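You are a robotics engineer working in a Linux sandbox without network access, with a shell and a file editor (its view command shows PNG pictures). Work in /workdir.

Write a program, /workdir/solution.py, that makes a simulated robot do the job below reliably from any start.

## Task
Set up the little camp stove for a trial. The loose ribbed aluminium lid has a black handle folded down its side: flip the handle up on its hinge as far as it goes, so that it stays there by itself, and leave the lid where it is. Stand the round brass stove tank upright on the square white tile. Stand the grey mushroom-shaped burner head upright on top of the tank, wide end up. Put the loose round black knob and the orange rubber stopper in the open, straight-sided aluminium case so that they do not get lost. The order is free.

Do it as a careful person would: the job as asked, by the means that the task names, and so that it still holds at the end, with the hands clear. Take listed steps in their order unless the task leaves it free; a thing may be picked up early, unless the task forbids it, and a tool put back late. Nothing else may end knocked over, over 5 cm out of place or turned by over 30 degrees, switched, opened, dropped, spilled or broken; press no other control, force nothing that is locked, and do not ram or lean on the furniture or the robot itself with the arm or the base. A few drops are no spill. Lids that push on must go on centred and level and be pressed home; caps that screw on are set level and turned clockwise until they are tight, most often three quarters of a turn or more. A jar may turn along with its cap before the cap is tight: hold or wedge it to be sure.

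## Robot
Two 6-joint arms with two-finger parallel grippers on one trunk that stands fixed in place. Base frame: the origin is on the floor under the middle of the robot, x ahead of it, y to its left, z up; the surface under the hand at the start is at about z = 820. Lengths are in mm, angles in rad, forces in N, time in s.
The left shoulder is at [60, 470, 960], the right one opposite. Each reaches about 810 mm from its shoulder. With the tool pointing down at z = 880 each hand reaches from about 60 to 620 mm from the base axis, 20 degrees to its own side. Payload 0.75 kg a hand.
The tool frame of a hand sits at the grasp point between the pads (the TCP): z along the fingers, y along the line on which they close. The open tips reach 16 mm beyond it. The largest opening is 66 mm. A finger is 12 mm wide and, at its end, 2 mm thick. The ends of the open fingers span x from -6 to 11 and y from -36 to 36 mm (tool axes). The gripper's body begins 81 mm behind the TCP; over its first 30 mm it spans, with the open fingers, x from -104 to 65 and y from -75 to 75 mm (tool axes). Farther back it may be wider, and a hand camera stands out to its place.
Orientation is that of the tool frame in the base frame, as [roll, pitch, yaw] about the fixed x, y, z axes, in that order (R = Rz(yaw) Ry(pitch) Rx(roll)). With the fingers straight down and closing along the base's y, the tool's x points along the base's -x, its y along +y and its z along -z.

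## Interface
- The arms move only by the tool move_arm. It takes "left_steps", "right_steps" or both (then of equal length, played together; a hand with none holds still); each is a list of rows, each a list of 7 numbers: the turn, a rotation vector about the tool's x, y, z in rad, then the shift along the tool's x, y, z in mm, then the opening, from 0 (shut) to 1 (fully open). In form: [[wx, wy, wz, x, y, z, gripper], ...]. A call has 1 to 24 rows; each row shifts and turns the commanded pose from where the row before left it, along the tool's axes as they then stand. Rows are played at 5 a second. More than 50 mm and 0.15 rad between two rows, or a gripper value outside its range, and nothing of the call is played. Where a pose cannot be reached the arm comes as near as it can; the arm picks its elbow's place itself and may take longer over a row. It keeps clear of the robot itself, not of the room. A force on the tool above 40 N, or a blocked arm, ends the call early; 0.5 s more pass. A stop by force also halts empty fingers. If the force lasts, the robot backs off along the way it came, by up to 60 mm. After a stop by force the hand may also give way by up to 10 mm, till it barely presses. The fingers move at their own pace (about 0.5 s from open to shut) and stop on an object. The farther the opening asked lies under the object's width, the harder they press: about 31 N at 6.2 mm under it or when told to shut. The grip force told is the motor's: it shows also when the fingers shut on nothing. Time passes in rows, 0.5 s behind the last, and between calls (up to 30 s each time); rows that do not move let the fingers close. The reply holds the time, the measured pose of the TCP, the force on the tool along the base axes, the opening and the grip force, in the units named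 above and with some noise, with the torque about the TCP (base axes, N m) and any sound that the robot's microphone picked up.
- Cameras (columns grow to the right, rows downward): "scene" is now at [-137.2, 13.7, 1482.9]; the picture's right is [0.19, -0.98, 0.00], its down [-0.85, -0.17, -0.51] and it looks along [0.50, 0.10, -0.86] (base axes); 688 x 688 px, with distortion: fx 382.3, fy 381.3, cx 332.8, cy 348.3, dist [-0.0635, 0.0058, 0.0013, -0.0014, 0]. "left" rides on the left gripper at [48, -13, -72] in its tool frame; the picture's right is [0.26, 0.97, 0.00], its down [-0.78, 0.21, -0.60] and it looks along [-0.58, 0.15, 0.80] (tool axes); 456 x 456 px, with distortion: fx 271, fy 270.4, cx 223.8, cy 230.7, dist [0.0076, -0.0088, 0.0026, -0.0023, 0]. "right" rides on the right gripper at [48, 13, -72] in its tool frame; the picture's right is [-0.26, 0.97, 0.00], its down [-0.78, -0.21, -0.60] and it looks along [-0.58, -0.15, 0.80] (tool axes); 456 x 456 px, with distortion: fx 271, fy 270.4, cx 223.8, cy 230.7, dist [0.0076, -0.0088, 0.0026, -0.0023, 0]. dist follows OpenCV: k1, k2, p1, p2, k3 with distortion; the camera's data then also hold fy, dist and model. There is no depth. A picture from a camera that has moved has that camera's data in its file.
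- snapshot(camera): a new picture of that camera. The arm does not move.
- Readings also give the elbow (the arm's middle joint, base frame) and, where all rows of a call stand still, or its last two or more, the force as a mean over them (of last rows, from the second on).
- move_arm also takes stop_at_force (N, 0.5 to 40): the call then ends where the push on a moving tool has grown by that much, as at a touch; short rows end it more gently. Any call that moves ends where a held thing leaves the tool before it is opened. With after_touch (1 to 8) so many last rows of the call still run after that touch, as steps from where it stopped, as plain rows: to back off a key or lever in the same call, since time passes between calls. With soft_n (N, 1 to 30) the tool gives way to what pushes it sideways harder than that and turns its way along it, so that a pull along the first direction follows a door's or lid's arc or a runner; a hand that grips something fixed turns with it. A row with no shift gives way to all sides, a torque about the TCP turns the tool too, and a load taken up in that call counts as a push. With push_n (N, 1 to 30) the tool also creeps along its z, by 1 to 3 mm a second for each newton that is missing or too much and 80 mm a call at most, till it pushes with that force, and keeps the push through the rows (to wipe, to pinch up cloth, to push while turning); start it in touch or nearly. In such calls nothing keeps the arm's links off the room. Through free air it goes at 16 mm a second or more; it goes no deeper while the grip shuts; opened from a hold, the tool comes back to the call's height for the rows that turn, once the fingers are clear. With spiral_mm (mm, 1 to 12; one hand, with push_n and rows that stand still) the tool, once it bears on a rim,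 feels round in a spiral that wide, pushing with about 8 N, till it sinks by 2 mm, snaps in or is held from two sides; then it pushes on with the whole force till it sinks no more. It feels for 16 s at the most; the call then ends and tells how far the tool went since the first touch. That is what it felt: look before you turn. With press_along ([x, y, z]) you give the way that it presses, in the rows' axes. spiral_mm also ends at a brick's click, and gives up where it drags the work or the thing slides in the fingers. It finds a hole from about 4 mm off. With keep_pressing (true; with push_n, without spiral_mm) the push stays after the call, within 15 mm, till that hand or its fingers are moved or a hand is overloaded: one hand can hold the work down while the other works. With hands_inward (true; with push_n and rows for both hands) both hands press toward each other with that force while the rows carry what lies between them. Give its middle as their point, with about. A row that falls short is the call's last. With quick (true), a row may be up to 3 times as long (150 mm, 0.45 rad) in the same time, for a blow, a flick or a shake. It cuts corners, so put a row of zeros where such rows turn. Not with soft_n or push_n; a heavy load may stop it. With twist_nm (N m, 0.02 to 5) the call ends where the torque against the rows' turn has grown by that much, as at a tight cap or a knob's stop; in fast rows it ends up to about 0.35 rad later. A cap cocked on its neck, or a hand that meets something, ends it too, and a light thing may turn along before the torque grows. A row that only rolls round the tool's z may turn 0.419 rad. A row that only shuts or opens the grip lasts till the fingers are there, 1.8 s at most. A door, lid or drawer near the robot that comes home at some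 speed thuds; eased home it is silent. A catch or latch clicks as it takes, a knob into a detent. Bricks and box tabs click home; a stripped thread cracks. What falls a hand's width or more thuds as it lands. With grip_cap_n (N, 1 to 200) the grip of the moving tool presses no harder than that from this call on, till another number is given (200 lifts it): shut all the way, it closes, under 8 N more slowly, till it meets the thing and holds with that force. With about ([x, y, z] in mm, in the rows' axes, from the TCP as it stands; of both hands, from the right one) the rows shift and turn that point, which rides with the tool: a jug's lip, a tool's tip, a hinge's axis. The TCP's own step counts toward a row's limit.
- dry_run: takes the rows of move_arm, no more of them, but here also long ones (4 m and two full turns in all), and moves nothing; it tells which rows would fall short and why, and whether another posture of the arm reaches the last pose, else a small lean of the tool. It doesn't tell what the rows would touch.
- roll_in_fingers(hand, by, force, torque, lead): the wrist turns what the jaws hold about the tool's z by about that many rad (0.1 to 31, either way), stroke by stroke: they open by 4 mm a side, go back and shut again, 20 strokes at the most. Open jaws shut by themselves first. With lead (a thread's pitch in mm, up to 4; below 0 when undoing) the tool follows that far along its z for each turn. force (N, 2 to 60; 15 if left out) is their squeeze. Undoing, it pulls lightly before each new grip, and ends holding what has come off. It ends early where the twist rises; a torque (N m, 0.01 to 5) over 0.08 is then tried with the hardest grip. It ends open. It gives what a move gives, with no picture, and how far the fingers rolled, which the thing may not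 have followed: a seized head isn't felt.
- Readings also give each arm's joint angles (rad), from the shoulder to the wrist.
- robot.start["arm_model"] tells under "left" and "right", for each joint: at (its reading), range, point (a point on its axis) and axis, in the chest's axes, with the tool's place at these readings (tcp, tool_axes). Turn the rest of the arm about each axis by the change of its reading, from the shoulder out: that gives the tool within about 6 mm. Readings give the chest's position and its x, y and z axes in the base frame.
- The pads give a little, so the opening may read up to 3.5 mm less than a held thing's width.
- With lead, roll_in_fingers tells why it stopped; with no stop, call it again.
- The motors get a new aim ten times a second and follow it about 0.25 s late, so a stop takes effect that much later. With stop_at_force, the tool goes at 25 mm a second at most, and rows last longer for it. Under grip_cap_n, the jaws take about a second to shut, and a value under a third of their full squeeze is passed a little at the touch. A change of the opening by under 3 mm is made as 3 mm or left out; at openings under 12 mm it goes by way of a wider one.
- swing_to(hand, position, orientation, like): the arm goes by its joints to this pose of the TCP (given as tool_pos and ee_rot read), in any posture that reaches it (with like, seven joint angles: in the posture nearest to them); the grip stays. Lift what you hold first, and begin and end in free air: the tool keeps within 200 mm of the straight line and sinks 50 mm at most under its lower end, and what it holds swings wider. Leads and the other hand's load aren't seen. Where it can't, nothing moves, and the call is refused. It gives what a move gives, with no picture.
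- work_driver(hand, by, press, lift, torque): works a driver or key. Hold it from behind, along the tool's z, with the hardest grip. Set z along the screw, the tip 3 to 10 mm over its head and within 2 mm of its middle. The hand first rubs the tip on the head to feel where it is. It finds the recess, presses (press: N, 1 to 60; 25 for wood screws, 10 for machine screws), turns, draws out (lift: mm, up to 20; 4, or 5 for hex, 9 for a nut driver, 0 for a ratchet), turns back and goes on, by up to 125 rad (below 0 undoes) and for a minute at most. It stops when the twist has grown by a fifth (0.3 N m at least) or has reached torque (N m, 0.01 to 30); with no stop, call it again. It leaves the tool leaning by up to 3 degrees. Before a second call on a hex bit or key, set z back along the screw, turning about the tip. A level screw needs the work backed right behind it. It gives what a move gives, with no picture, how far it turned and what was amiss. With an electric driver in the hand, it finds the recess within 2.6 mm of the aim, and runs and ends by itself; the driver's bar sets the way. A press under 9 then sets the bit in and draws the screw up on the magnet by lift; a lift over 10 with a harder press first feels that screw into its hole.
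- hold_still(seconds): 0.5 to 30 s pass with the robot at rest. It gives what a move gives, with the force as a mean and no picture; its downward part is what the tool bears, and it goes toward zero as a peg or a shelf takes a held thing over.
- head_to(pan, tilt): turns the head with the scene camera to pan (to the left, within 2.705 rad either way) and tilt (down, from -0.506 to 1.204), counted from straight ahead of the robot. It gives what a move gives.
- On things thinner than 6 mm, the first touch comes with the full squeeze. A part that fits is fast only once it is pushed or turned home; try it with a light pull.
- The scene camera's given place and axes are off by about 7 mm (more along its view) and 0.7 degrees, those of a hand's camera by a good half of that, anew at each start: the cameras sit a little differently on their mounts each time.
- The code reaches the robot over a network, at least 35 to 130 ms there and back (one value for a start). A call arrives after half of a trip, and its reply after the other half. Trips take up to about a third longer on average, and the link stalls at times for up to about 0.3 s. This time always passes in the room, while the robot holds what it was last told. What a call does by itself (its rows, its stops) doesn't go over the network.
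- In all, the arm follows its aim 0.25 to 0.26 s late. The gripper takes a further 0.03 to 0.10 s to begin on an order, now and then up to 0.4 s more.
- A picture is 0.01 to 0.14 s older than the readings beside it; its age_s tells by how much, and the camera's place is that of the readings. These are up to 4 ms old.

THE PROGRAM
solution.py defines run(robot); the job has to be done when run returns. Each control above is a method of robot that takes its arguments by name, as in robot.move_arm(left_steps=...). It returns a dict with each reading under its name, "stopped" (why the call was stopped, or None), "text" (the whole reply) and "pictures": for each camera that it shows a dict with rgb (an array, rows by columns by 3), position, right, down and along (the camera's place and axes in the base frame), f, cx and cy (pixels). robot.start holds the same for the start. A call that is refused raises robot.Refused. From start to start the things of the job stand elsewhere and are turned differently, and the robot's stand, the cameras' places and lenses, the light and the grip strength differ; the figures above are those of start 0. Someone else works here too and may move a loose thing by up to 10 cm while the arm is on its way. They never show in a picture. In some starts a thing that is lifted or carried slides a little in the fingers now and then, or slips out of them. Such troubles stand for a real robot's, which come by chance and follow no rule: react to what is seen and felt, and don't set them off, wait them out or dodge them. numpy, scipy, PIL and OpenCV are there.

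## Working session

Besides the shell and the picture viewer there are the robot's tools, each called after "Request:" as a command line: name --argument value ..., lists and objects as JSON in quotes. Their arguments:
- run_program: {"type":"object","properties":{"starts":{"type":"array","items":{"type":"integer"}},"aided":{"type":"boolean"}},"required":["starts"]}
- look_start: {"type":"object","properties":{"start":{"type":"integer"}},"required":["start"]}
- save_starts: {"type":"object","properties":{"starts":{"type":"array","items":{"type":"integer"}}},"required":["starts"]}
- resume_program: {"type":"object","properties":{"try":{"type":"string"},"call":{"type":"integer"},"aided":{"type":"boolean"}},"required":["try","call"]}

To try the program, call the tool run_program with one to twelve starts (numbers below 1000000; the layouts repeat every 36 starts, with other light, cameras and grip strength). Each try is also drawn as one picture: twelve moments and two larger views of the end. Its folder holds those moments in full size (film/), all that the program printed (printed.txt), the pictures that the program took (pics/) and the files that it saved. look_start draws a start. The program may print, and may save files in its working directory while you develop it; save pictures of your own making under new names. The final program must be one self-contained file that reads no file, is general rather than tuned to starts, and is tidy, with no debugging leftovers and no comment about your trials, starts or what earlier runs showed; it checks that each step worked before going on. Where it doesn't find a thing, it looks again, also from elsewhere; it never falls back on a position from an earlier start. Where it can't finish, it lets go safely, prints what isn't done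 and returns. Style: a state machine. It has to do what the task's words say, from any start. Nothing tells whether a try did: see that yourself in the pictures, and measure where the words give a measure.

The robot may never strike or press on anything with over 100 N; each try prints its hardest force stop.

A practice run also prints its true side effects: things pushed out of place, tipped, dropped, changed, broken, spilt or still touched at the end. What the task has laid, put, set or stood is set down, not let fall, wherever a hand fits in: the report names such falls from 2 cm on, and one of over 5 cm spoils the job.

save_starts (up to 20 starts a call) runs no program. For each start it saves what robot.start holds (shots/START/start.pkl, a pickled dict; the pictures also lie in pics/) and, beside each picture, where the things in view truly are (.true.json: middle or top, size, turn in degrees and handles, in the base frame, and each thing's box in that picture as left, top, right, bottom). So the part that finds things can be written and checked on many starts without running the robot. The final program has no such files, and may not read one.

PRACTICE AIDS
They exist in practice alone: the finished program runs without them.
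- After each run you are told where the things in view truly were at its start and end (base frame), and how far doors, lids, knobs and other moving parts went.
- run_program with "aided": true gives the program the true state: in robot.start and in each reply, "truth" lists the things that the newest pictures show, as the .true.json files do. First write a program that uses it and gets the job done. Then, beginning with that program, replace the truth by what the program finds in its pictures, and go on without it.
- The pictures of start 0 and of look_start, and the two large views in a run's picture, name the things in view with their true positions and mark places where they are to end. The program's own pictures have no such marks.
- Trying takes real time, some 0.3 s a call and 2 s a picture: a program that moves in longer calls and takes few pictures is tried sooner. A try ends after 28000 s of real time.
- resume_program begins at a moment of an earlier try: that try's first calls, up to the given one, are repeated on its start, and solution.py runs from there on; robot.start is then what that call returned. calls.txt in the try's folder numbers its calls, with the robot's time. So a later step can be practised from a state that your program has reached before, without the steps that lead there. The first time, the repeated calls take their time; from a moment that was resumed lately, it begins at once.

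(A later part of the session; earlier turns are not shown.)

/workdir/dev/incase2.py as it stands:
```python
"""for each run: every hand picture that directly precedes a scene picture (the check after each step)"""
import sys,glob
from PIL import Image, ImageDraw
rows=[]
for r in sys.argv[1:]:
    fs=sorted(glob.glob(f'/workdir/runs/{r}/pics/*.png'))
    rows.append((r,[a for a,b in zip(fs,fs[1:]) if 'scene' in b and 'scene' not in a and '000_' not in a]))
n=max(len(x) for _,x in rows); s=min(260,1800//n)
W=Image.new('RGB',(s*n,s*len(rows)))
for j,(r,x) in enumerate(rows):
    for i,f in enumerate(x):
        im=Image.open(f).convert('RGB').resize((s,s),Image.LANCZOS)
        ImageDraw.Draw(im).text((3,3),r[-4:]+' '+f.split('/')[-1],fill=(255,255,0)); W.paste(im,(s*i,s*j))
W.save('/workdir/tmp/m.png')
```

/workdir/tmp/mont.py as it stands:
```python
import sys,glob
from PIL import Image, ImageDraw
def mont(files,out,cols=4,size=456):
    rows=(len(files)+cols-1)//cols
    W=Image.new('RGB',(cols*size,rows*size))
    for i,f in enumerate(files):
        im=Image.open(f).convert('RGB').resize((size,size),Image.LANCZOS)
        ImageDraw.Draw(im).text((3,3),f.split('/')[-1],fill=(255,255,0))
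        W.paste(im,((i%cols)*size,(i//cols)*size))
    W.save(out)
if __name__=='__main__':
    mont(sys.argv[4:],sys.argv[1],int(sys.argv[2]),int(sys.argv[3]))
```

View /workdir/tmp/m.png

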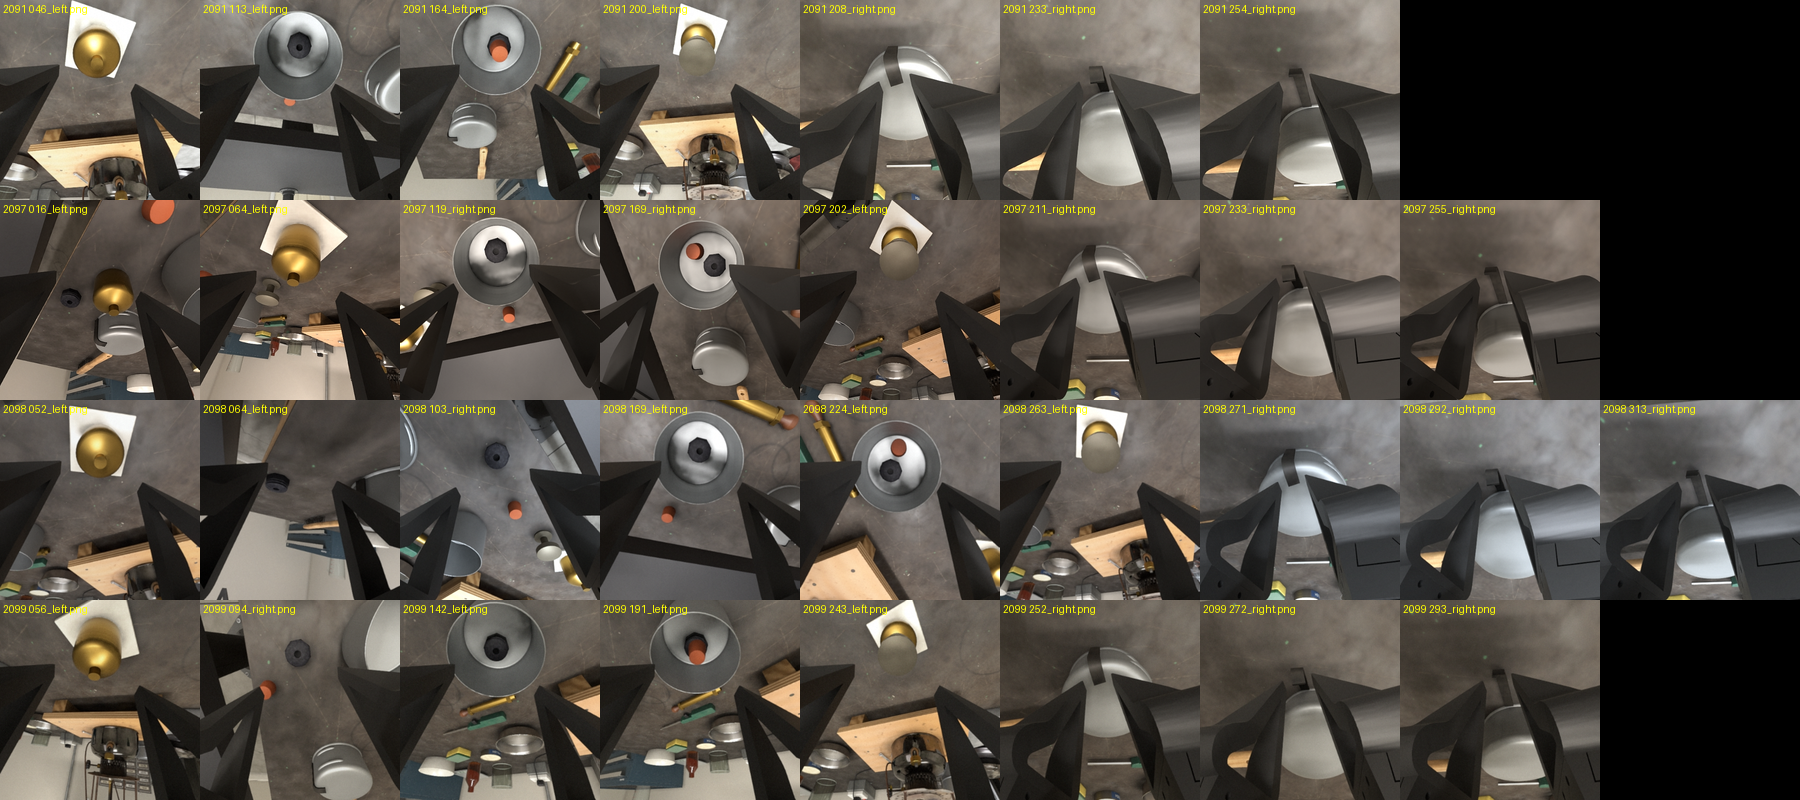

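Request:
run_program --starts '[2100,2101,2102,2103,2104,2105,2106,2107,2108,2109,2110,2111]'

```text
start 2100: the program ran to its end; ended at 406 s after 230 calls; force stops 0; side effects: none; picture: runs/030_start2100/film.png
truly, at the start (base frame, mm): stove case handle middle [338.0, -161.0, 860.0], turned to -0.0 degrees (shut 0.0, open 90.0); stove knob middle [245.0, -111.0, 829.0], turned 48.0 degrees; ribbed stove case middle [441.0, 8.0, 857.0], turned 87.0 degrees; rubber stopper middle [360.0, 162.0, 833.0], turned 138.0 degrees; small brass stove tank middle [247.0, -34.0, 853.0], turned 93.0 degrees; glue drip tile middle [334.0, 335.0, 823.0], turned -158.0 degrees; stove burner head middle [247.0, 142.0, 845.0], turned -25.0 degrees; ribbed stove case cover middle [390.0, -150.0, 849.0], turned -90.0 degrees; pump plunger middle [530.0, -50.0, 830.0], slid to 0.0 (shut 0.0, open 90.0); brass hand pump middle [530.0, 20.0, 830.0], turned 90.0 degrees; wire brush middle [450.0, -370.0, 840.0], turned -82.0 degrees; lighter trigger middle [574.0, -59.0, 829.0], slid to -0.0 (shut 0.0, open 9.0); long gas lighter middle [586.0, -83.0, 829.0], turned -90.0 degrees; filler cap middle [563.0, 347.0, 968.0], turned -90.0 degrees; fuel valve wheel middle [654.0, 274.0, 989.0], turned to 0.0 degrees (shut 0.0, open 180.0); looped generator tube middle [630.0, 346.0, 1069.0], turned -90.0 degrees
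truly, at the end (base frame, mm): stove case handle middle [300.0, -168.0, 828.0], turned to 90.0 degrees (shut 0.0, open 90.0); stove knob middle [449.0, 0.0, 833.0], turned 60.0 degrees; ribbed stove case middle [441.0, 8.0, 857.0], turned 88.0 degrees; rubber stopper middle [446.0, 42.0, 837.0], turned 48.0 degrees; small brass stove tank middle [335.0, 334.0, 859.0], turned 137.0 degrees; glue drip tile middle [334.0, 335.0, 823.0], turned -158.0 degrees; stove burner head middle [334.0, 334.0, 917.0], turned 9.0 degrees; wire brush middle [450.0, -370.0, 840.0], turned -82.0 degrees; filler cap middle [563.0, 347.0, 968.0], turned -90.0 degrees; ribbed stove case cover middle [391.0, -148.0, 849.0], turned -90.0 degrees; looped generator tube middle [630.0, 346.0, 1069.0], turned -90.0 degrees; generator jam nut middle [642.0, 344.0, 1023.0], turned to 0.0 degrees (shut 0.0, open 1440.0); lantern mantle middle [651.0, 374.0, 1089.0], turned -90.0 degrees; lantern mantle middle [651.0, 331.0, 1088.0], turned -90.0 degrees; pressure lantern middle [640.0, 350.0, 1052.0], turned -90.0 degrees; fuel valve wheel middle [654.0, 274.0, 989.0], turned to 0.0 degrees (shut 0.0, open 180.0)
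truly, parts that move: stove case handle turns from 0 (shut) to 90 (open) degrees: -0 at the start, -0 to 90 on the way, 90 at the end; pump plunger slides from 0 (shut) to 90 (open) mm: 0 at the start, 0 to 0 on the way, 0 at the end; lighter trigger slides from 0 (shut) to 9 (open) mm: -0 at the start, -0 to -0 on the way, -0 at the end; fuel valve wheel turns from 0 (shut) to 180 (open) degrees: 0 at the start, 0 to 0 on the way, 0 at the end; generator jam nut turns from 0 (shut) to 1440 (open) degrees: 0 at the start, 0 to 0 on the way, 0 at the end; lantern bail turns from 0 (shut) to 160 (open) degrees: -0 at the start, -0 to -0 on the way, -0 at the end

start 2101: the program ran to its end; ended at 453 s after 269 calls; force stops 0; side effects: none; picture: runs/030_start2101/film.png
truly, at the start (base frame, mm): stove case handle middle [388.0, -212.0, 860.0], turned to -0.0 degrees (shut 0.0, open 90.0); stove knob middle [324.0, -213.0, 829.0], turned -87.0 degrees; ribbed stove case middle [476.0, 47.0, 857.0], turned 14.0 degrees; rubber stopper middle [366.0, -18.0, 833.0], turned 70.0 degrees; small brass stove tank middle [335.0, -115.0, 853.0], turned 88.0 degrees; glue drip tile middle [403.0, 276.0, 823.0], turned 100.0 degrees; stove burner head middle [300.0, 35.0, 845.0], turned -79.0 degrees; ribbed stove case cover middle [440.0, -200.0, 849.0], turned -90.0 degrees; brass hand pump middle [580.0, -30.0, 830.0], turned 90.0 degrees; filler cap middle [613.0, 297.0, 968.0], turned -90.0 degrees; pump plunger middle [580.0, -100.0, 830.0], slid to 0.0 (shut 0.0, open 90.0); wire brush middle [500.0, -420.0, 840.0], turned -82.0 degrees
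truly, at the end (base frame, mm): stove case handle middle [351.0, -214.0, 828.0], turned to 90.0 degrees (shut 0.0, open 90.0); stove knob middle [482.0, 30.0, 833.0], turned 96.0 degrees; ribbed stove case middle [476.0, 47.0, 857.0], turned 15.0 degrees; small brass stove tank middle [404.0, 275.0, 859.0], turned 123.0 degrees; glue drip tile middle [403.0, 276.0, 823.0], turned 100.0 degrees; stove burner head middle [405.0, 276.0, 917.0], turned -48.0 degrees; wire brush middle [500.0, -420.0, 840.0], turned -82.0 degrees; ribbed stove case cover middle [442.0, -197.0, 849.0], turned -92.0 degrees; filler cap middle [613.0, 297.0, 968.0], turned -90.0 degrees
truly, parts that move: stove case handle turns from 0 (shut) to 90 (open) degrees: -0 at the start, -0 to 90 on the way, 90 at the end; pump plunger slides from 0 (shut) to 90 (open) mm: 0 at the start, 0 to 0 on the way, 0 at the end; lighter trigger slides from 0 (shut) to 9 (open) mm: -0 at the start, -0 to -0 on the way, -0 at the end; fuel valve wheel turns from 0 (shut) to 180 (open) degrees: 0 at the start, 0 to 0 on the way, 0 at the end; lantern bail turns from 0 (shut) to 160 (open) degrees: -0 at the start, -0 to -0 on the way, -0 at the end; generator jam nut turns from 0 (shut) to 1440 (open) degrees: 0 at the start, 0 to 0 on the way, 0 at the end

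start 2102: the program ran to its end; ended at 418 s after 235 calls; force stops 0; side effects: none; picture: runs/030_start2102/film.png
truly, at the start (base frame, mm): stove case handle middle [338.0, -111.0, 860.0], turned to -0.0 degrees (shut 0.0, open 90.0); stove knob middle [245.0, -116.0, 829.0], turned -35.0 degrees; ribbed stove case middle [429.0, 86.0, 857.0], turned -80.0 degrees; rubber stopper middle [293.0, 62.0, 833.0], turned -105.0 degrees; small brass stove tank middle [274.0, -22.0, 853.0], turned 144.0 degrees; glue drip tile middle [404.0, 281.0, 823.0], turned 60.0 degrees; stove burner head middle [283.0, 160.0, 845.0], turned 71.0 degrees; ribbed stove case cover middle [390.0, -100.0, 849.0], turned -90.0 degrees; pump plunger middle [530.0, 0.0, 830.0], slid to 0.0 (shut 0.0, open 90.0); wire brush middle [450.0, -320.0, 840.0], turned -82.0 degrees; brass hand pump middle [530.0, 70.0, 830.0], turned 90.0 degrees; lighter trigger middle [574.0, -9.0, 829.0], slid to -0.0 (shut 0.0, open 9.0); long gas lighter middle [586.0, -33.0, 829.0], turned -90.0 degrees; filler cap middle [563.0, 397.0, 968.0], turned -90.0 degrees
truly, at the end (base frame, mm): stove case handle middle [300.0, -107.0, 828.0], turned to 90.0 degrees (shut 0.0, open 90.0); stove knob middle [436.0, 82.0, 833.0], turned -159.0 degrees; ribbed stove case middle [429.0, 86.0, 857.0], turned -80.0 degrees; small brass stove tank middle [405.0, 280.0, 859.0], turned 157.0 degrees; glue drip tile middle [404.0, 281.0, 823.0], turned 61.0 degrees; stove burner head middle [405.0, 279.0, 917.0], turned 77.0 degrees; wire brush middle [450.0, -320.0, 840.0], turned -82.0 degrees; filler cap middle [563.0, 397.0, 968.0], turned -90.0 degrees; looped generator tube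 middle [630.0, 396.0, 1069.0], turned -90.0 degrees; lantern mantle middle [651.0, 424.0, 1089.0], turned -90.0 degrees; lantern mantle middle [651.0, 381.0, 1088.0], turned -90.0 degrees; ribbed stove case cover middle [389.0, -82.0, 849.0], turned -86.0 degrees; pressure lantern middle [640.0, 400.0, 1052.0], turned -90.0 degrees; fuel valve wheel middle [654.0, 324.0, 989.0], turned to 0.0 degrees (shut 0.0, open 180.0); lantern bail middle [670.0, 358.0, 1003.0], turned to -0.0 degrees (shut 0.0, open 160.0)
truly, parts that move: stove case handle turns from 0 (shut) to 90 (open) degrees: -0 at the start, -0 to 90 on the way, 90 at the end; pump plunger slides from 0 (shut) to 90 (open) mm: 0 at the start, 0 to 0 on the way, 0 at the end; lighter trigger slides from 0 (shut) to 9 (open) mm: -0 at the start, -0 to -0 on the way, -0 at the end; generator jam nut turns from 0 (shut) to 1440 (open) degrees: 0 at the start, 0 to 0 on the way, 0 at the end; fuel valve wheel turns from 0 (shut) to 180 (open) degrees: 0 at the start, 0 to 0 on the way, 0 at the end; lantern bail turns from 0 (shut) to 160 (open) degrees: -0 at the start, -0 to -0 on the way, -0 at the end

start 2103: the program ran to its end; ended at 418 s after 230 calls; force stops 0; side effects: none; picture: runs/030_start2103/film.png
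truly, at the start (base frame, mm): stove case handle middle [338.0, -161.0, 860.0], turned to -0.0 degrees (shut 0.0, open 90.0); stove knob middle [256.0, -191.0, 829.0], turned 149.0 degrees; ribbed stove case middle [425.0, 28.0, 857.0], turned 5.0 degrees; rubber stopper middle [272.0, 41.0, 833.0], turned -87.0 degrees; small brass stove tank middle [288.0, -30.0, 853.0], turned 134.0 degrees; glue drip tile middle [427.0, 170.0, 823.0], turned -149.0 degrees; stove burner head middle [273.0, 188.0, 845.0], turned -125.0 degrees; ribbed stove case cover middle [390.0, -150.0, 849.0], turned -90.0 degrees; brass hand pump middle [530.0, 20.0, 830.0], turned 90.0 degrees; wire brush middle [450.0, -370.0, 840.0], turned -82.0 degrees; pump plunger middle [530.0, -50.0, 830.0], slid to 0.0 (shut 0.0, open 90.0); lighter trigger middle [574.0, -59.0, 829.0], slid to -0.0 (shut 0.0, open 9.0); long gas lighter middle [586.0, -83.0, 829.0], turned -90.0 degrees; filler cap middle [563.0, 347.0, 968.0], turned -90.0 degrees; fuel valve wheel middle [654.0, 274.0, 989.0], turned to 0.0 degrees (shut 0.0, open 180.0)
truly, at the end (base frame, mm): stove case handle middle [298.0, -162.0, 828.0], turned to 90.0 degrees (shut 0.0, open 90.0); stove knob middle [435.0, 23.0, 833.0], turned 174.0 degrees; ribbed stove case middle [425.0, 28.0, 857.0], turned 4.0 degrees; small brass stove tank middle [427.0, 170.0, 859.0], turned 54.0 degrees; glue drip tile middle [427.0, 170.0, 823.0], turned -149.0 degrees; stove burner head middle [429.0, 168.0, 917.0], turned 152.0 degrees; wire brush middle [450.0, -370.0, 840.0], turned -82.0 degrees; filler cap middle [563.0, 347.0, 968.0], turned -90.0 degrees; ribbed stove case cover middle [390.0, -146.0, 849.0], turned -92.0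 degrees; looped generator tube middle [630.0, 346.0, 1069.0], turned -90.0 degrees; lantern mantle middle [651.0, 374.0, 1089.0], turned -90.0 degrees; lantern mantle middle [651.0, 331.0, 1088.0], turned -90.0 degrees; pressure lantern middle [640.0, 350.0, 1052.0], turned -90.0 degrees; fuel valve wheel middle [654.0, 274.0, 989.0], turned to 0.0 degrees (shut 0.0, open 180.0); lantern bail middle [670.0, 308.0, 1003.0], turned to -0.0 degrees (shut 0.0, open 160.0)
truly, parts that move: stove case handle turns from 0 (shut) to 90 (open) degrees: -0 at the start, -0 to 90 on the way, 90 at the end; pump plunger slides from 0 (shut) to 90 (open) mm: 0 at the start, 0 to 0 on the way, 0 at the end; lighter trigger slides from 0 (shut) to 9 (open) mm: -0 at the start, -0 to -0 on the way, -0 at the end; fuel valve wheel turns from 0 (shut) to 180 (open) degrees: 0 at the start, 0 to 0 on the way, 0 at the end; lantern bail turns from 0 (shut) to 160 (open) degrees: -0 at the start, -0 to -0 on the way, -0 at the end; generator jam nut turns from 0 (shut) to 1440 (open) degrees: 0 at the start, 0 to 0 on the way, 0 at the end
approach: the hand is held up

start 2104: the program ran to its end; ended at 450 s after 266 calls; force stops 0; side effects: none; picture: runs/030_start2104/film.png
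truly, at the start (base frame, mm): stove case handle middle [388.0, -162.0, 860.0], turned to -0.0 degrees (shut 0.0, open 90.0); stove knob middle [314.0, -170.0, 829.0], turned 28.0 degrees; ribbed stove case middle [450.0, 126.0, 857.0], turned 3.0 degrees; rubber stopper middle [359.0, 81.0, 833.0], turned -56.0 degrees; small brass stove tank middle [309.0, -60.0, 853.0], turned 88.0 degrees; glue drip tile middle [485.0, 299.0, 823.0], turned -93.0 degrees; stove burner head middle [366.0, 274.0, 845.0], turned -89.0 degrees; ribbed stove case cover middle [440.0, -150.0, 849.0], turned -90.0 degrees; brass hand pump middle [580.0, 20.0, 830.0], turned 90.0 degrees; filler cap middle [613.0, 347.0, 968.0], turned -90.0 degrees; pump plunger middle [580.0, -50.0, 830.0], slid to 0.0 (shut 0.0, open 90.0)
truly, at the end (base frame, mm): stove case handle middle [354.0, -159.0, 828.0], turned to 90.0 degrees (shut 0.0, open 90.0); stove knob middle [454.0, 116.0, 833.0], turned -38.0 degrees; ribbed stove case middle [451.0, 125.0, 857.0], turned 3.0 degrees; rubber stopper middle [473.0, 150.0, 837.0], turned 171.0 degrees; small brass stove tank middle [487.0, 296.0, 859.0], turned 99.0 degrees; glue drip tile middle [485.0, 299.0, 823.0], turned -93.0 degrees; stove burner head middle [488.0, 296.0, 917.0], turned 156.0 degrees; wire brush middle [500.0, -370.0, 840.0], turned -82.0 degrees; filler cap middle [613.0, 347.0, 968.0], turned -90.0 degrees; ribbed stove case cover middle [445.0, -138.0, 849.0], turned -90.0 degrees
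truly, parts that move: stove case handle turns from 0 (shut) to 90 (open) degrees: -0 at the start, -0 to 90 on the way, 90 at the end; pump plunger slides from 0 (shut) to 90 (open) mm: 0 at the start, 0 to 0 on the way, 0 at the end; lighter trigger slides from 0 (shut) to 9 (open) mm: -0 at the start, -0 to -0 on the way, -0 at the end; fuel valve wheel turns from 0 (shut) to 180 (open) degrees: 0 at the start, 0 to 0 on the way, 0 at the end; lantern bail turns from 0 (shut) to 160 (open) degrees: -0 at the start, -0 to -0 on the way, -0 at the end

start 2105: the program ran to its end; ended at 361 s after 213 calls; force stops 0; side effects: none; picture: runs/030_start2105/film.png
truly, at the start (base frame, mm): stove case handle middle [388.0, -111.0, 860.0], turned to -0.0 degrees (shut 0.0, open 90.0); stove knob middle [308.0, -106.0, 829.0], turned 23.0 degrees; ribbed stove case middle [471.0, 41.0, 857.0], turned -20.0 degrees; rubber stopper middle [330.0, 146.0, 833.0], turned -104.0 degrees; small brass stove tank middle [306.0, 22.0, 853.0], turned -19.0 degrees; glue drip tile middle [359.0, 328.0, 823.0], turned -127.0 degrees; stove burner head middle [394.0, 169.0, 845.0], turned -54.0 degrees; ribbed stove case cover middle [440.0, -100.0, 849.0], turned -90.0 degrees; pump plunger middle [580.0, 0.0, 830.0], slid to 0.0 (shut 0.0, open 90.0); brass hand pump middle [580.0, 70.0, 830.0], turned 90.0 degrees; wire brush middle [500.0, -320.0, 840.0], turned -82.0 degrees; lighter trigger middle [624.0, -9.0, 829.0], slid to -0.0 (shut 0.0, open 9.0)
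truly, at the end (base frame, mm): stove case handle middle [354.0, -117.0, 828.0], turned to 90.0 degrees (shut 0.0, open 90.0); ribbed stove case middle [471.0, 41.0, 857.0], turned -20.0 degrees; rubber stopper middle [478.0, 37.0, 855.0], turned -138.0 degrees; small brass stove tank middle [360.0, 327.0, 859.0], turned 18.0 degrees; glue drip tile middle [359.0, 328.0, 823.0], turned -127.0 degrees; stove burner head middle [361.0, 327.0, 917.0], turned -36.0 degrees; wire brush middle [500.0, -320.0, 840.0], turned -82.0 degrees; filler cap middle [613.0, 397.0, 968.0], turned -90.0 degrees; ribbed stove case cover middle [446.0, -100.0, 849.0], turned -92.0 degrees; looped generator tube middle [680.0, 396.0, 1069.0], turned -90.0 degrees
truly, parts that move: stove case handle turns from 0 (shut) to 90 (open) degrees: -0 at the start, -0 to 90 on the way, 90 at the end; pump plunger slides from 0 (shut) to 90 (open) mm: 0 at the start, 0 to 0 on the way, 0 at the end; lighter trigger slides from 0 (shut) to 9 (open) mm: -0 at the start, -0 to -0 on the way, -0 at the end; generator jam nut turns from 0 (shut) to 1440 (open) degrees: 0 at the start, 0 to 0 on the way, 0 at the end; fuel valve wheel turns from 0 (shut) to 180 (open) degrees: 0 at the start, 0 to 0 on the way, 0 at the end; lantern bail turns from 0 (shut) to 160 (open) degrees: -0 at the start, -0 to -0 on the way, -0 at the end

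start 2106: the program ran to its end; ended at 418 s after 229 calls; force stops 0; side effects: none; picture: runs/030_start2106/film.png
truly, at the start (base frame, mm): stove case handle middle [388.0, -211.0, 860.0], turned to -0.0 degrees (shut 0.0, open 90.0); stove knob middle [289.0, -170.0, 829.0], turned -164.0 degrees; ribbed stove case middle [479.0, 3.0, 857.0], turned -80.0 degrees; rubber stopper middle [370.0, -9.0, 833.0], turned -20.0 degrees; small brass stove tank middle [304.0, -86.0, 853.0], turned -142.0 degrees; glue drip tile middle [351.0, 184.0, 823.0], turned -179.0 degrees; stove burner head middle [341.0, 82.0, 845.0], turned -76.0 degrees; ribbed stove case cover middle [440.0, -200.0, 849.0], turned -90.0 degrees; wire brush middle [500.0, -420.0, 840.0], turned -82.0 degrees; filler cap middle [613.0, 297.0, 968.0], turned -90.0 degrees; brass hand pump middle [580.0, -30.0, 830.0], turned 90.0 degrees; pump plunger middle [580.0, -100.0, 830.0], slid to 0.0 (shut 0.0, open 90.0)
truly, at the end (base frame, mm): stove case handle middle [351.0, -214.0, 828.0], turned to 90.0 degrees (shut 0.0, open 90.0); stove knob middle [488.0, -8.0, 833.0], turned -152.0 degrees; ribbed stove case middle [478.0, 4.0, 857.0], turned -79.0 degrees; rubber stopper middle [495.0, 33.0, 837.0], turned -115.0 degrees; small brass stove tank middle [351.0, 184.0, 859.0], turned -120.0 degrees; glue drip tile middle [351.0, 184.0, 823.0], turned -179.0 degrees; stove burner head middle [351.0, 184.0, 917.0], turned -67.0 degrees; wire brush middle [500.0, -420.0, 840.0], turned -82.0 degrees; ribbed stove case cover middle [441.0, -193.0, 849.0], turned -89.0 degrees; filler cap middle [613.0, 297.0, 968.0], turned -90.0 degrees
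truly, parts that move: stove case handle turns from 0 (shut) to 90 (open) degrees: -0 at the start, -0 to 90 on the way, 90 at the end; pump plunger slides from 0 (shut) to 90 (open) mm: 0 at the start, 0 to 0 on the way, 0 at the end; fuel valve wheel turns from 0 (shut) to 180 (open) degrees: 0 at the start, 0 to 0 on the way, 0 at the end; lantern bail turns from 0 (shut) to 160 (open) degrees: -0 at the start, -0 to -0 on the way, -0 at the end; lighter trigger slides from 0 (shut) to 9 (open) mm: -0 at the start, -0 to -0 on the way, -0 at the end
approach: the stopper is not seen

start 2107: the program ran to its end; ended at 639 s after 339 calls; force stops 0; side effects: none; picture: runs/030_start2107/film.png
truly, at the start (base frame, mm): stove case handle middle [338.0, -112.0, 860.0], turned to -0.0 degrees (shut 0.0, open 90.0); stove knob middle [294.0, -84.0, 829.0], turned -32.0 degrees; ribbed stove case middle [420.0, 109.0, 857.0], turned -95.0 degrees; rubber stopper middle [268.0, 100.0, 833.0], turned -152.0 degrees; small brass stove tank middle [295.0, 12.0, 853.0], turned 76.0 degrees; glue drip tile middle [383.0, 241.0, 823.0], turned -177.0 degrees; stove burner head middle [250.0, 244.0, 845.0], turned -3.0 degrees; ribbed stove case cover middle [390.0, -100.0, 849.0], turned -90.0 degrees; filler cap middle [563.0, 397.0, 968.0], turned -90.0 degrees; brass hand pump middle [530.0, 70.0, 830.0], turned 90.0 degrees; pump plunger middle [530.0, 0.0, 830.0], slid to 0.0 (shut 0.0, open 90.0); fuel valve wheel middle [654.0, 324.0, 989.0], turned to 0.0 degrees (shut 0.0, open 180.0); looped generator tube middle [630.0, 396.0, 1069.0], turned -90.0 degrees; lighter trigger middle [574.0, -9.0, 829.0], slid to -0.0 (shut 0.0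, open 9.0); wire brush middle [450.0, -320.0, 840.0], turned -82.0 degrees; generator jam nut middle [642.0, 393.0, 1023.0], turned to 0.0 degrees (shut 0.0, open 1440.0)
truly, at the end (base frame, mm): stove case handle middle [301.0, -109.0, 828.0], turned to 90.0 degrees (shut 0.0, open 90.0); stove knob middle [411.0, 110.0, 833.0], turned -180.0 degrees; ribbed stove case middle [420.0, 108.0, 857.0], turned -96.0 degrees; rubber stopper middle [440.0, 81.0, 837.0], turned -141.0 degrees; small brass stove tank middle [384.0, 240.0, 859.0], turned -31.0 degrees; glue drip tile middle [383.0, 241.0, 823.0], turned -177.0 degrees; stove burner head middle [385.0, 239.0, 917.0], turned 11.0 degrees; wire brush middle [450.0, -320.0, 840.0], turned -82.0 degrees; filler cap middle [563.0, 397.0, 968.0], turned -90.0 degrees; looped generator tube middle [630.0, 396.0, 1069.0], turned -90.0 degrees; lantern mantle middle [651.0, 424.0, 1089.0], turned -90.0 degrees; lantern mantle middle [651.0, 381.0, 1088.0], turned -90.0 degrees; pressure lantern middle [640.0, 400.0, 1052.0], turned -90.0 degrees; ribbed stove case cover middle [391.0, -88.0, 849.0], turned -90.0 degrees; fuel valve wheel middle [654.0, 324.0, 989.0], turned to 0.0 degrees (shut 0.0, open 180.0); lantern bail middle [670.0, 358.0, 1003.0], turned to -0.0 degrees (shut 0.0, open 160.0)
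truly, parts that move: stove case handle turns from 0 (shut) to 90 (open) degrees: -0 at the start, -0 to 90 on the way, 90 at the end; pump plunger slides from 0 (shut) to 90 (open) mm: 0 at the start, 0 to 0 on the way, 0 at the end; fuel valve wheel turns from 0 (shut) to 180 (open) degrees: 0 at the start, 0 to 0 on the way, 0 at the end; lighter trigger slides from 0 (shut) to 9 (open) mm: -0 at the start, -0 to -0 on the way, -0 at the end; generator jam nut turns from 0 (shut) to 1440 (open) degrees: 0 at the start, 0 to 0 on the way, 0 at the end; lantern bail turns from 0 (shut) to 160 (open) degrees: -0 at the start, -0 to -0 on the way, -0 at the end
carry: stopped in row 14 (left hand): the held thing left the tool; the commanded pose is now the measured one
grasp: stopped in row 4 (left hand): the held thing left the tool; the commanded pose is now the measured one

start 2108: the program ran to its end; ended at 398 s after 229 calls; force stops 0; side effects: none; picture: runs/030_start2108/film.png
truly, at the start (base frame, mm): stove case handle middle [388.0, -111.0, 860.0], turned to -0.0 degrees (shut 0.0, open 90.0); stove knob middle [319.0, -101.0, 829.0], turned -91.0 degrees; ribbed stove case middle [441.0, 106.0, 857.0], turned 130.0 degrees; rubber stopper middle [319.0, 172.0, 833.0], turned -126.0 degrees; small brass stove tank middle [305.0, 36.0, 853.0], turned -3.0 degrees; glue drip tile middle [326.0, 361.0, 823.0], turned -172.0 degrees; stove burner head middle [340.0, 253.0, 845.0], turned 131.0 degrees; ribbed stove case cover middle [440.0, -100.0, 849.0], turned -90.0 degrees; filler cap middle [613.0, 397.0, 968.0], turned -90.0 degrees; looped generator tube middle [680.0, 396.0, 1069.0], turned -90.0 degrees; pump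 plunger middle [580.0, 0.0, 830.0], slid to 0.0 (shut 0.0, open 90.0); fuel valve wheel middle [704.0, 324.0, 989.0], turned to 0.0 degrees (shut 0.0, open 180.0); lantern mantle middle [701.0, 381.0, 1088.0], turned -90.0 degrees; generator jam nut middle [692.0, 394.0, 1023.0], turned to 0.0 degrees (shut 0.0, open 1440.0); brass hand pump middle [580.0, 70.0, 830.0], turned 90.0 degrees; lantern bail middle [720.0, 358.0, 1003.0], turned to -0.0 degrees (shut 0.0, open 160.0)
truly, at the end (base frame, mm): stove case handle middle [356.0, -115.0, 828.0], turned to 90.0 degrees (shut 0.0, open 90.0); stove knob middle [436.0, 102.0, 833.0], turned -164.0 degrees; ribbed stove case middle [442.0, 106.0, 857.0], turned 129.0 degrees; rubber stopper middle [476.0, 104.0, 837.0], turned 134.0 degrees; small brass stove tank middle [329.0, 360.0, 859.0], turned 39.0 degrees; glue drip tile middle [327.0, 361.0, 823.0], turned -172.0 degrees; stove burner head middle [329.0, 359.0, 917.0], turned 147.0 degrees; wire brush middle [500.0, -320.0, 840.0], turned -82.0 degrees; filler cap middle [613.0, 397.0, 968.0], turned -90.0 degrees; ribbed stove case cover middle [446.0, -89.0, 849.0], turned -86.0 degrees; looped generator tube middle [680.0, 396.0, 1069.0], turned -90.0 degrees
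truly, parts that move: stove case handle turns from 0 (shut) to 90 (open) degrees: -0 at the start, -0 to 90 on the way, 90 at the end; pump plunger slides from 0 (shut) to 90 (open) mm: 0 at the start, 0 to 0 on the way, 0 at the end; fuel valve wheel turns from 0 (shut) to 180 (open) degrees: 0 at the start, 0 to 0 on the way, 0 at the end; generator jam nut turns from 0 (shut) to 1440 (open) degrees: 0 at the start, 0 to 0 on the way, 0 at the end; lantern bail turns from 0 (shut) to 160 (open) degrees: -0 at the start, -0 to -0 on the way, -0 at the end; lighter trigger slides from 0 (shut) to 9 (open) mm: -0 at the start, -0 to -0 on the way, -0 at the end

start 2109: the program ran to its end; ended at 377 s after 208 calls; force stops 0; side effects: none; picture: runs/030_start2109/film.png
truly, at the start (base frame, mm): stove case handle middle [338.0, -161.0, 860.0], turned to -0.0 degrees (shut 0.0, open 90.0); stove knob middle [258.0, -165.0, 829.0], turned -132.0 degrees; ribbed stove case middle [401.0, 62.0, 857.0], turned -19.0 degrees; rubber stopper middle [240.0, 75.0, 833.0], turned -164.0 degrees; small brass stove tank middle [286.0, -12.0, 853.0], turned -85.0 degrees; glue drip tile middle [395.0, 319.0, 823.0], turned 38.0 degrees; stove burner head middle [335.0, 208.0, 845.0], turned -149.0 degrees; ribbed stove case cover middle [390.0, -150.0, 849.0], turned -90.0 degrees; pump plunger middle [530.0, -50.0, 830.0], slid to 0.0 (shut 0.0, open 90.0); wire brush middle [450.0, -370.0, 840.0], turned -82.0 degrees; brass hand pump middle [530.0, 20.0, 830.0], turned 90.0 degrees; filler cap middle [563.0, 347.0, 968.0], turned -90.0 degrees; lighter trigger middle [574.0, -59.0, 829.0], slid to -0.0 (shut 0.0, open 9.0); long gas lighter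 middle [586.0, -83.0, 829.0], turned -90.0 degrees; fuel valve wheel middle [654.0, 274.0, 989.0], turned to 0.0 degrees (shut 0.0, open 180.0); looped generator tube middle [630.0, 346.0, 1069.0], turned -90.0 degrees
truly, at the end (base frame, mm): stove case handle middle [305.0, -170.0, 829.0], turned to 89.9 degrees (shut 0.0, open 90.0); stove knob middle [413.0, 50.0, 833.0], turned -130.0 degrees; ribbed stove case middle [401.0, 62.0, 857.0], turned -19.0 degrees; small brass stove tank middle [397.0, 317.0, 859.0], turned -79.0 degrees; glue drip tile middle [396.0, 319.0, 823.0], turned 38.0 degrees; stove burner head middle [398.0, 316.0, 917.0], turned -163.0 degrees; wire brush middle [450.0, -370.0, 840.0], turned -82.0 degrees; filler cap middle [563.0, 347.0, 968.0], turned -90.0 degrees; ribbed stove case cover middle [396.0, -147.0, 849.0], turned -88.0 degrees; looped generator tube middle [630.0, 346.0, 1069.0], turned -90.0 degrees; lantern mantle middle [651.0, 374.0, 1089.0], turned -90.0 degrees; lantern mantle middle [651.0, 331.0, 1088.0], turned -90.0 degrees; pressure lantern middle [640.0, 350.0, 1052.0], turned -90.0 degrees; fuel valve wheel middle [654.0, 274.0, 989.0], turned to 0.0 degrees (shut 0.0, open 180.0); lantern bail middle [670.0, 308.0, 1003.0], turned to -0.0 degrees (shut 0.0, open 160.0)
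truly, parts that move: stove case handle turns from 0 (shut) to 90 (open) degrees: -0 at the start, -0 to 90 on the way, 89.9 at the end; pump plunger slides from 0 (shut) to 90 (open) mm: 0 at the start, 0 to 0 on the way, 0 at the end; lighter trigger slides from 0 (shut) to 9 (open) mm: -0 at the start, -0 to -0 on the way, -0 at the end; fuel valve wheel turns from 0 (shut) to 180 (open) degrees: 0 at the start, 0 to 0 on the way, 0 at the end; generator jam nut turns from 0 (shut) to 1440 (open) degrees: 0 at the start, 0 to 0 on the way, 0 at the end; lantern bail turns from 0 (shut) to 160 (open) degrees: -0 at the start, -0 to -0 on the way, -0 at the end
approach: something has moved

start 2110: the program ran to its end; ended at 426 s after 243 calls; force stops 0; side effects: none; picture: runs/030_start2110/film.png
truly, at the start (base frame, mm): stove case handle middle [338.0, -112.0, 860.0], turned to -0.0 degrees (shut 0.0, open 90.0); stove knob middle [244.0, -74.0, 829.0], turned 130.0 degrees; ribbed stove case middle [414.0, 166.0, 857.0], turned -69.0 degrees; rubber stopper middle [361.0, 70.0, 833.0], turned -107.0 degrees; small brass stove tank middle [260.0, 36.0, 853.0], turned -13.0 degrees; glue drip tile middle [310.0, 346.0, 823.0], turned -176.0 degrees; stove burner head middle [297.0, 237.0, 845.0], turned -45.0 degrees; ribbed stove case cover middle [390.0, -100.0, 849.0], turned -90.0 degrees; filler cap middle [563.0, 397.0, 968.0], turned -90.0 degrees; looped generator tube middle [630.0, 396.0, 1069.0], turned -90.0 degrees; right mantle holder middle [651.0, 379.0, 1112.0], turned to -0.0 degrees (shut 0.0, open 8.0); lantern mantle middle [651.0, 381.0, 1088.0], turned -90.0 degrees; fuel valve wheel middle [654.0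, 324.0, 989.0], turned to 0.0 degrees (shut 0.0, open 180.0); left mantle holder middle [651.0, 422.0, 1112.0], turned to 0.0 degrees (shut 0.0, open 8.0); lantern mantle middle [651.0, 424.0, 1089.0], turned -90.0 degrees; lantern bail middle [670.0, 358.0, 1003.0], turned to -0.0 degrees (shut 0.0, open 160.0)
truly, at the end (base frame, mm): stove case handle middle [301.0, -108.0, 828.0], turned to 90.0 degrees (shut 0.0, open 90.0); stove knob middle [423.0, 162.0, 833.0], turned 135.0 degrees; ribbed stove case middle [414.0, 166.0, 857.0], turned -69.0 degrees; small brass stove tank middle [310.0, 345.0, 859.0], turned 19.0 degrees; glue drip tile middle [310.0, 346.0, 823.0], turned -176.0 degrees; stove burner head middle [311.0, 345.0, 917.0], turned -26.0 degrees; wire brush middle [450.0, -320.0, 840.0], turned -82.0 degrees; filler cap middle [563.0, 397.0, 968.0], turned -90.0 degrees; looped generator tube middle [630.0, 396.0, 1069.0], turned -90.0 degrees; lantern mantle middle [651.0, 424.0, 1089.0], turned -90.0 degrees; lantern mantle middle [651.0, 381.0, 1088.0], turned -90.0 degrees; ribbed stove case cover middle [392.0, -86.0, 849.0], turned -89.0 degrees; pressure lantern middle [640.0, 400.0, 1052.0], turned -90.0 degrees; fuel valve wheel middle [654.0, 324.0, 989.0], turned to 0.0 degrees (shut 0.0, open 180.0); lantern bail middle [670.0, 358.0, 1003.0], turned to -0.0 degrees (shut 0.0, open 160.0)
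truly, parts that move: stove case handle turns from 0 (shut) to 90 (open) degrees: -0 at the start, -0 to 90 on the way, 90 at the end; right mantle holder turns from 0 (shut) to 8 (open) degrees: -0 at the start, -0 to -0 on the way, -0 at the end; fuel valve wheel turns from 0 (shut) to 180 (open) degrees: 0 at the start, 0 to 0 on the way, 0 at the end; left mantle holder turns from 0 (shut) to 8 (open) degrees: 0 at the start, 0 to 0 on the way, 0 at the end; lantern bail turns from 0 (shut) to 160 (open) degrees: -0 at the start, -0 to -0 on the way, -0 at the end; pump plunger slides from 0 (shut) to 90 (open) mm: 0 at the start, 0 to 0 on the way, 0 at the end; lighter trigger slides from 0 (shut) to 9 (open) mm: -0 at the start, -0 to -0 on the way, -0 at the end
approach: something has moved

start 2111: the program ran to its end; ended at 400 s after 220 calls; force stops 0; side effects: none; picture: runs/030_start2111/film.png
truly, at the start (base frame, mm): stove case handle middle [338.0, -162.0, 860.0], turned to -0.0 degrees (shut 0.0, open 90.0); stove knob middle [269.0, -183.0, 829.0], turned -100.0 degrees; ribbed stove case middle [412.0, -4.0, 857.0], turned 80.0 degrees; rubber stopper middle [254.0, 27.0, 833.0], turned -57.0 degrees; small brass stove tank middle [268.0, -102.0, 853.0], turned 104.0 degrees; glue drip tile middle [395.0, 372.0, 823.0], turned -72.0 degrees; stove burner head middle [302.0, 103.0, 845.0], turned 110.0 degrees; ribbed stove case cover middle [390.0, -150.0, 849.0], turned -90.0 degrees; brass hand pump middle [530.0, 20.0, 830.0], turned 90.0 degrees; wire brush middle [450.0, -370.0, 840.0], turned -82.0 degrees; pump plunger middle [530.0, -50.0, 830.0], slid to 0.0 (shut 0.0, open 90.0); lighter trigger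 middle [574.0, -59.0, 829.0], slid to -0.0 (shut 0.0, open 9.0); long gas lighter middle [586.0, -83.0, 829.0], turned -90.0 degrees; fuel valve wheel middle [654.0, 274.0, 989.0], turned to 0.0 degrees (shut 0.0, open 180.0); looped generator tube middle [630.0, 346.0, 1069.0], turned -90.0 degrees; lantern mantle middle [651.0, 331.0, 1088.0], turned -90.0 degrees
truly, at the end (base frame, mm): stove case handle middle [299.0, -170.0, 828.0], turned to 90.0 degrees (shut 0.0, open 90.0); stove knob middle [407.0, 4.0, 833.0], turned -108.0 degrees; ribbed stove case middle [411.0, -4.0, 857.0], turned 80.0 degrees; rubber stopper middle [432.0, -27.0, 837.0], turned -51.0 degrees; small brass stove tank middle [397.0, 371.0, 859.0], turned 157.0 degrees; glue drip tile middle [396.0, 372.0, 823.0], turned -72.0 degrees; stove burner head middle [398.0, 370.0, 917.0], turned 121.0 degrees; wire brush middle [450.0, -370.0, 840.0], turned -82.0 degrees; filler cap middle [563.0, 347.0, 968.0], turned -90.0 degrees; ribbed stove case cover middle [390.0, -148.0, 849.0], turned -89.0 degrees; looped generator tube middle [630.0, 346.0, 1069.0], turned -90.0 degrees; generator jam nut middle [642.0, 343.0, 1023.0], turned to 0.0 degrees (shut 0.0, open 1440.0); lantern mantle middle [651.0, 374.0, 1089.0], turned -90.0 degrees; lantern mantle middle [651.0, 331.0, 1088.0], turned -90.0 degrees; pressure lantern middle [640.0, 350.0, 1052.0], turned -90.0 degrees
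truly, parts that move: stove case handle turns from 0 (shut) to 90 (open) degrees: -0 at the start, -0 to 90 on the way, 90 at the end; pump plunger slides from 0 (shut) to 90 (open) mm: 0 at the start, 0 to 0 on the way, 0 at the end; lighter trigger slides from 0 (shut) to 9 (open) mm: -0 at the start, -0 to -0 on the way, -0 at the end; fuel valve wheel turns from 0 (shut) to 180 (open) degrees: 0 at the start, 0 to 0 on the way, 0 at the end; generator jam nut turns from 0 (shut) to 1440 (open) degrees: 0 at the start, 0 to 0 on the way, 0 at the end; lantern bail turns from 0 (shut) to 160 (open) degrees: -0 at the start, -0 to -0 on the way, -0 at the end
```

```bash
cd /workdir && python3 dev/incase2.py 030_start2101 030_start2102 030_start2103 030_start2105 030_start2109 030_start2110 && cp tmp/m.png tmp/m1.png && python3 dev/incase2.py 030_start2107 && python3 - <<'E'
import glob,sys
sys.path.insert(0,'/workdir/tmp')
from mont import mont
fs=sorted(glob.glob('/workdir/runs/030_start2107/pics/*.png'))
fs=[f for f in fs if 'scene' not in f and '000_' not in f]
print(len(fs))
mont(fs[:72],'/workdir/tmp/m2.png',12,150)
E
grep -n "held up" solution.py; grep -n "do not get round" solution.py
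```

```text
66
1395:                raise Trouble("the hand is held up")
1513:            raise Trouble(f"the fingers do not get round the {thing.name}")
1640:            raise Trouble("the fingers do not get round the handle")
```

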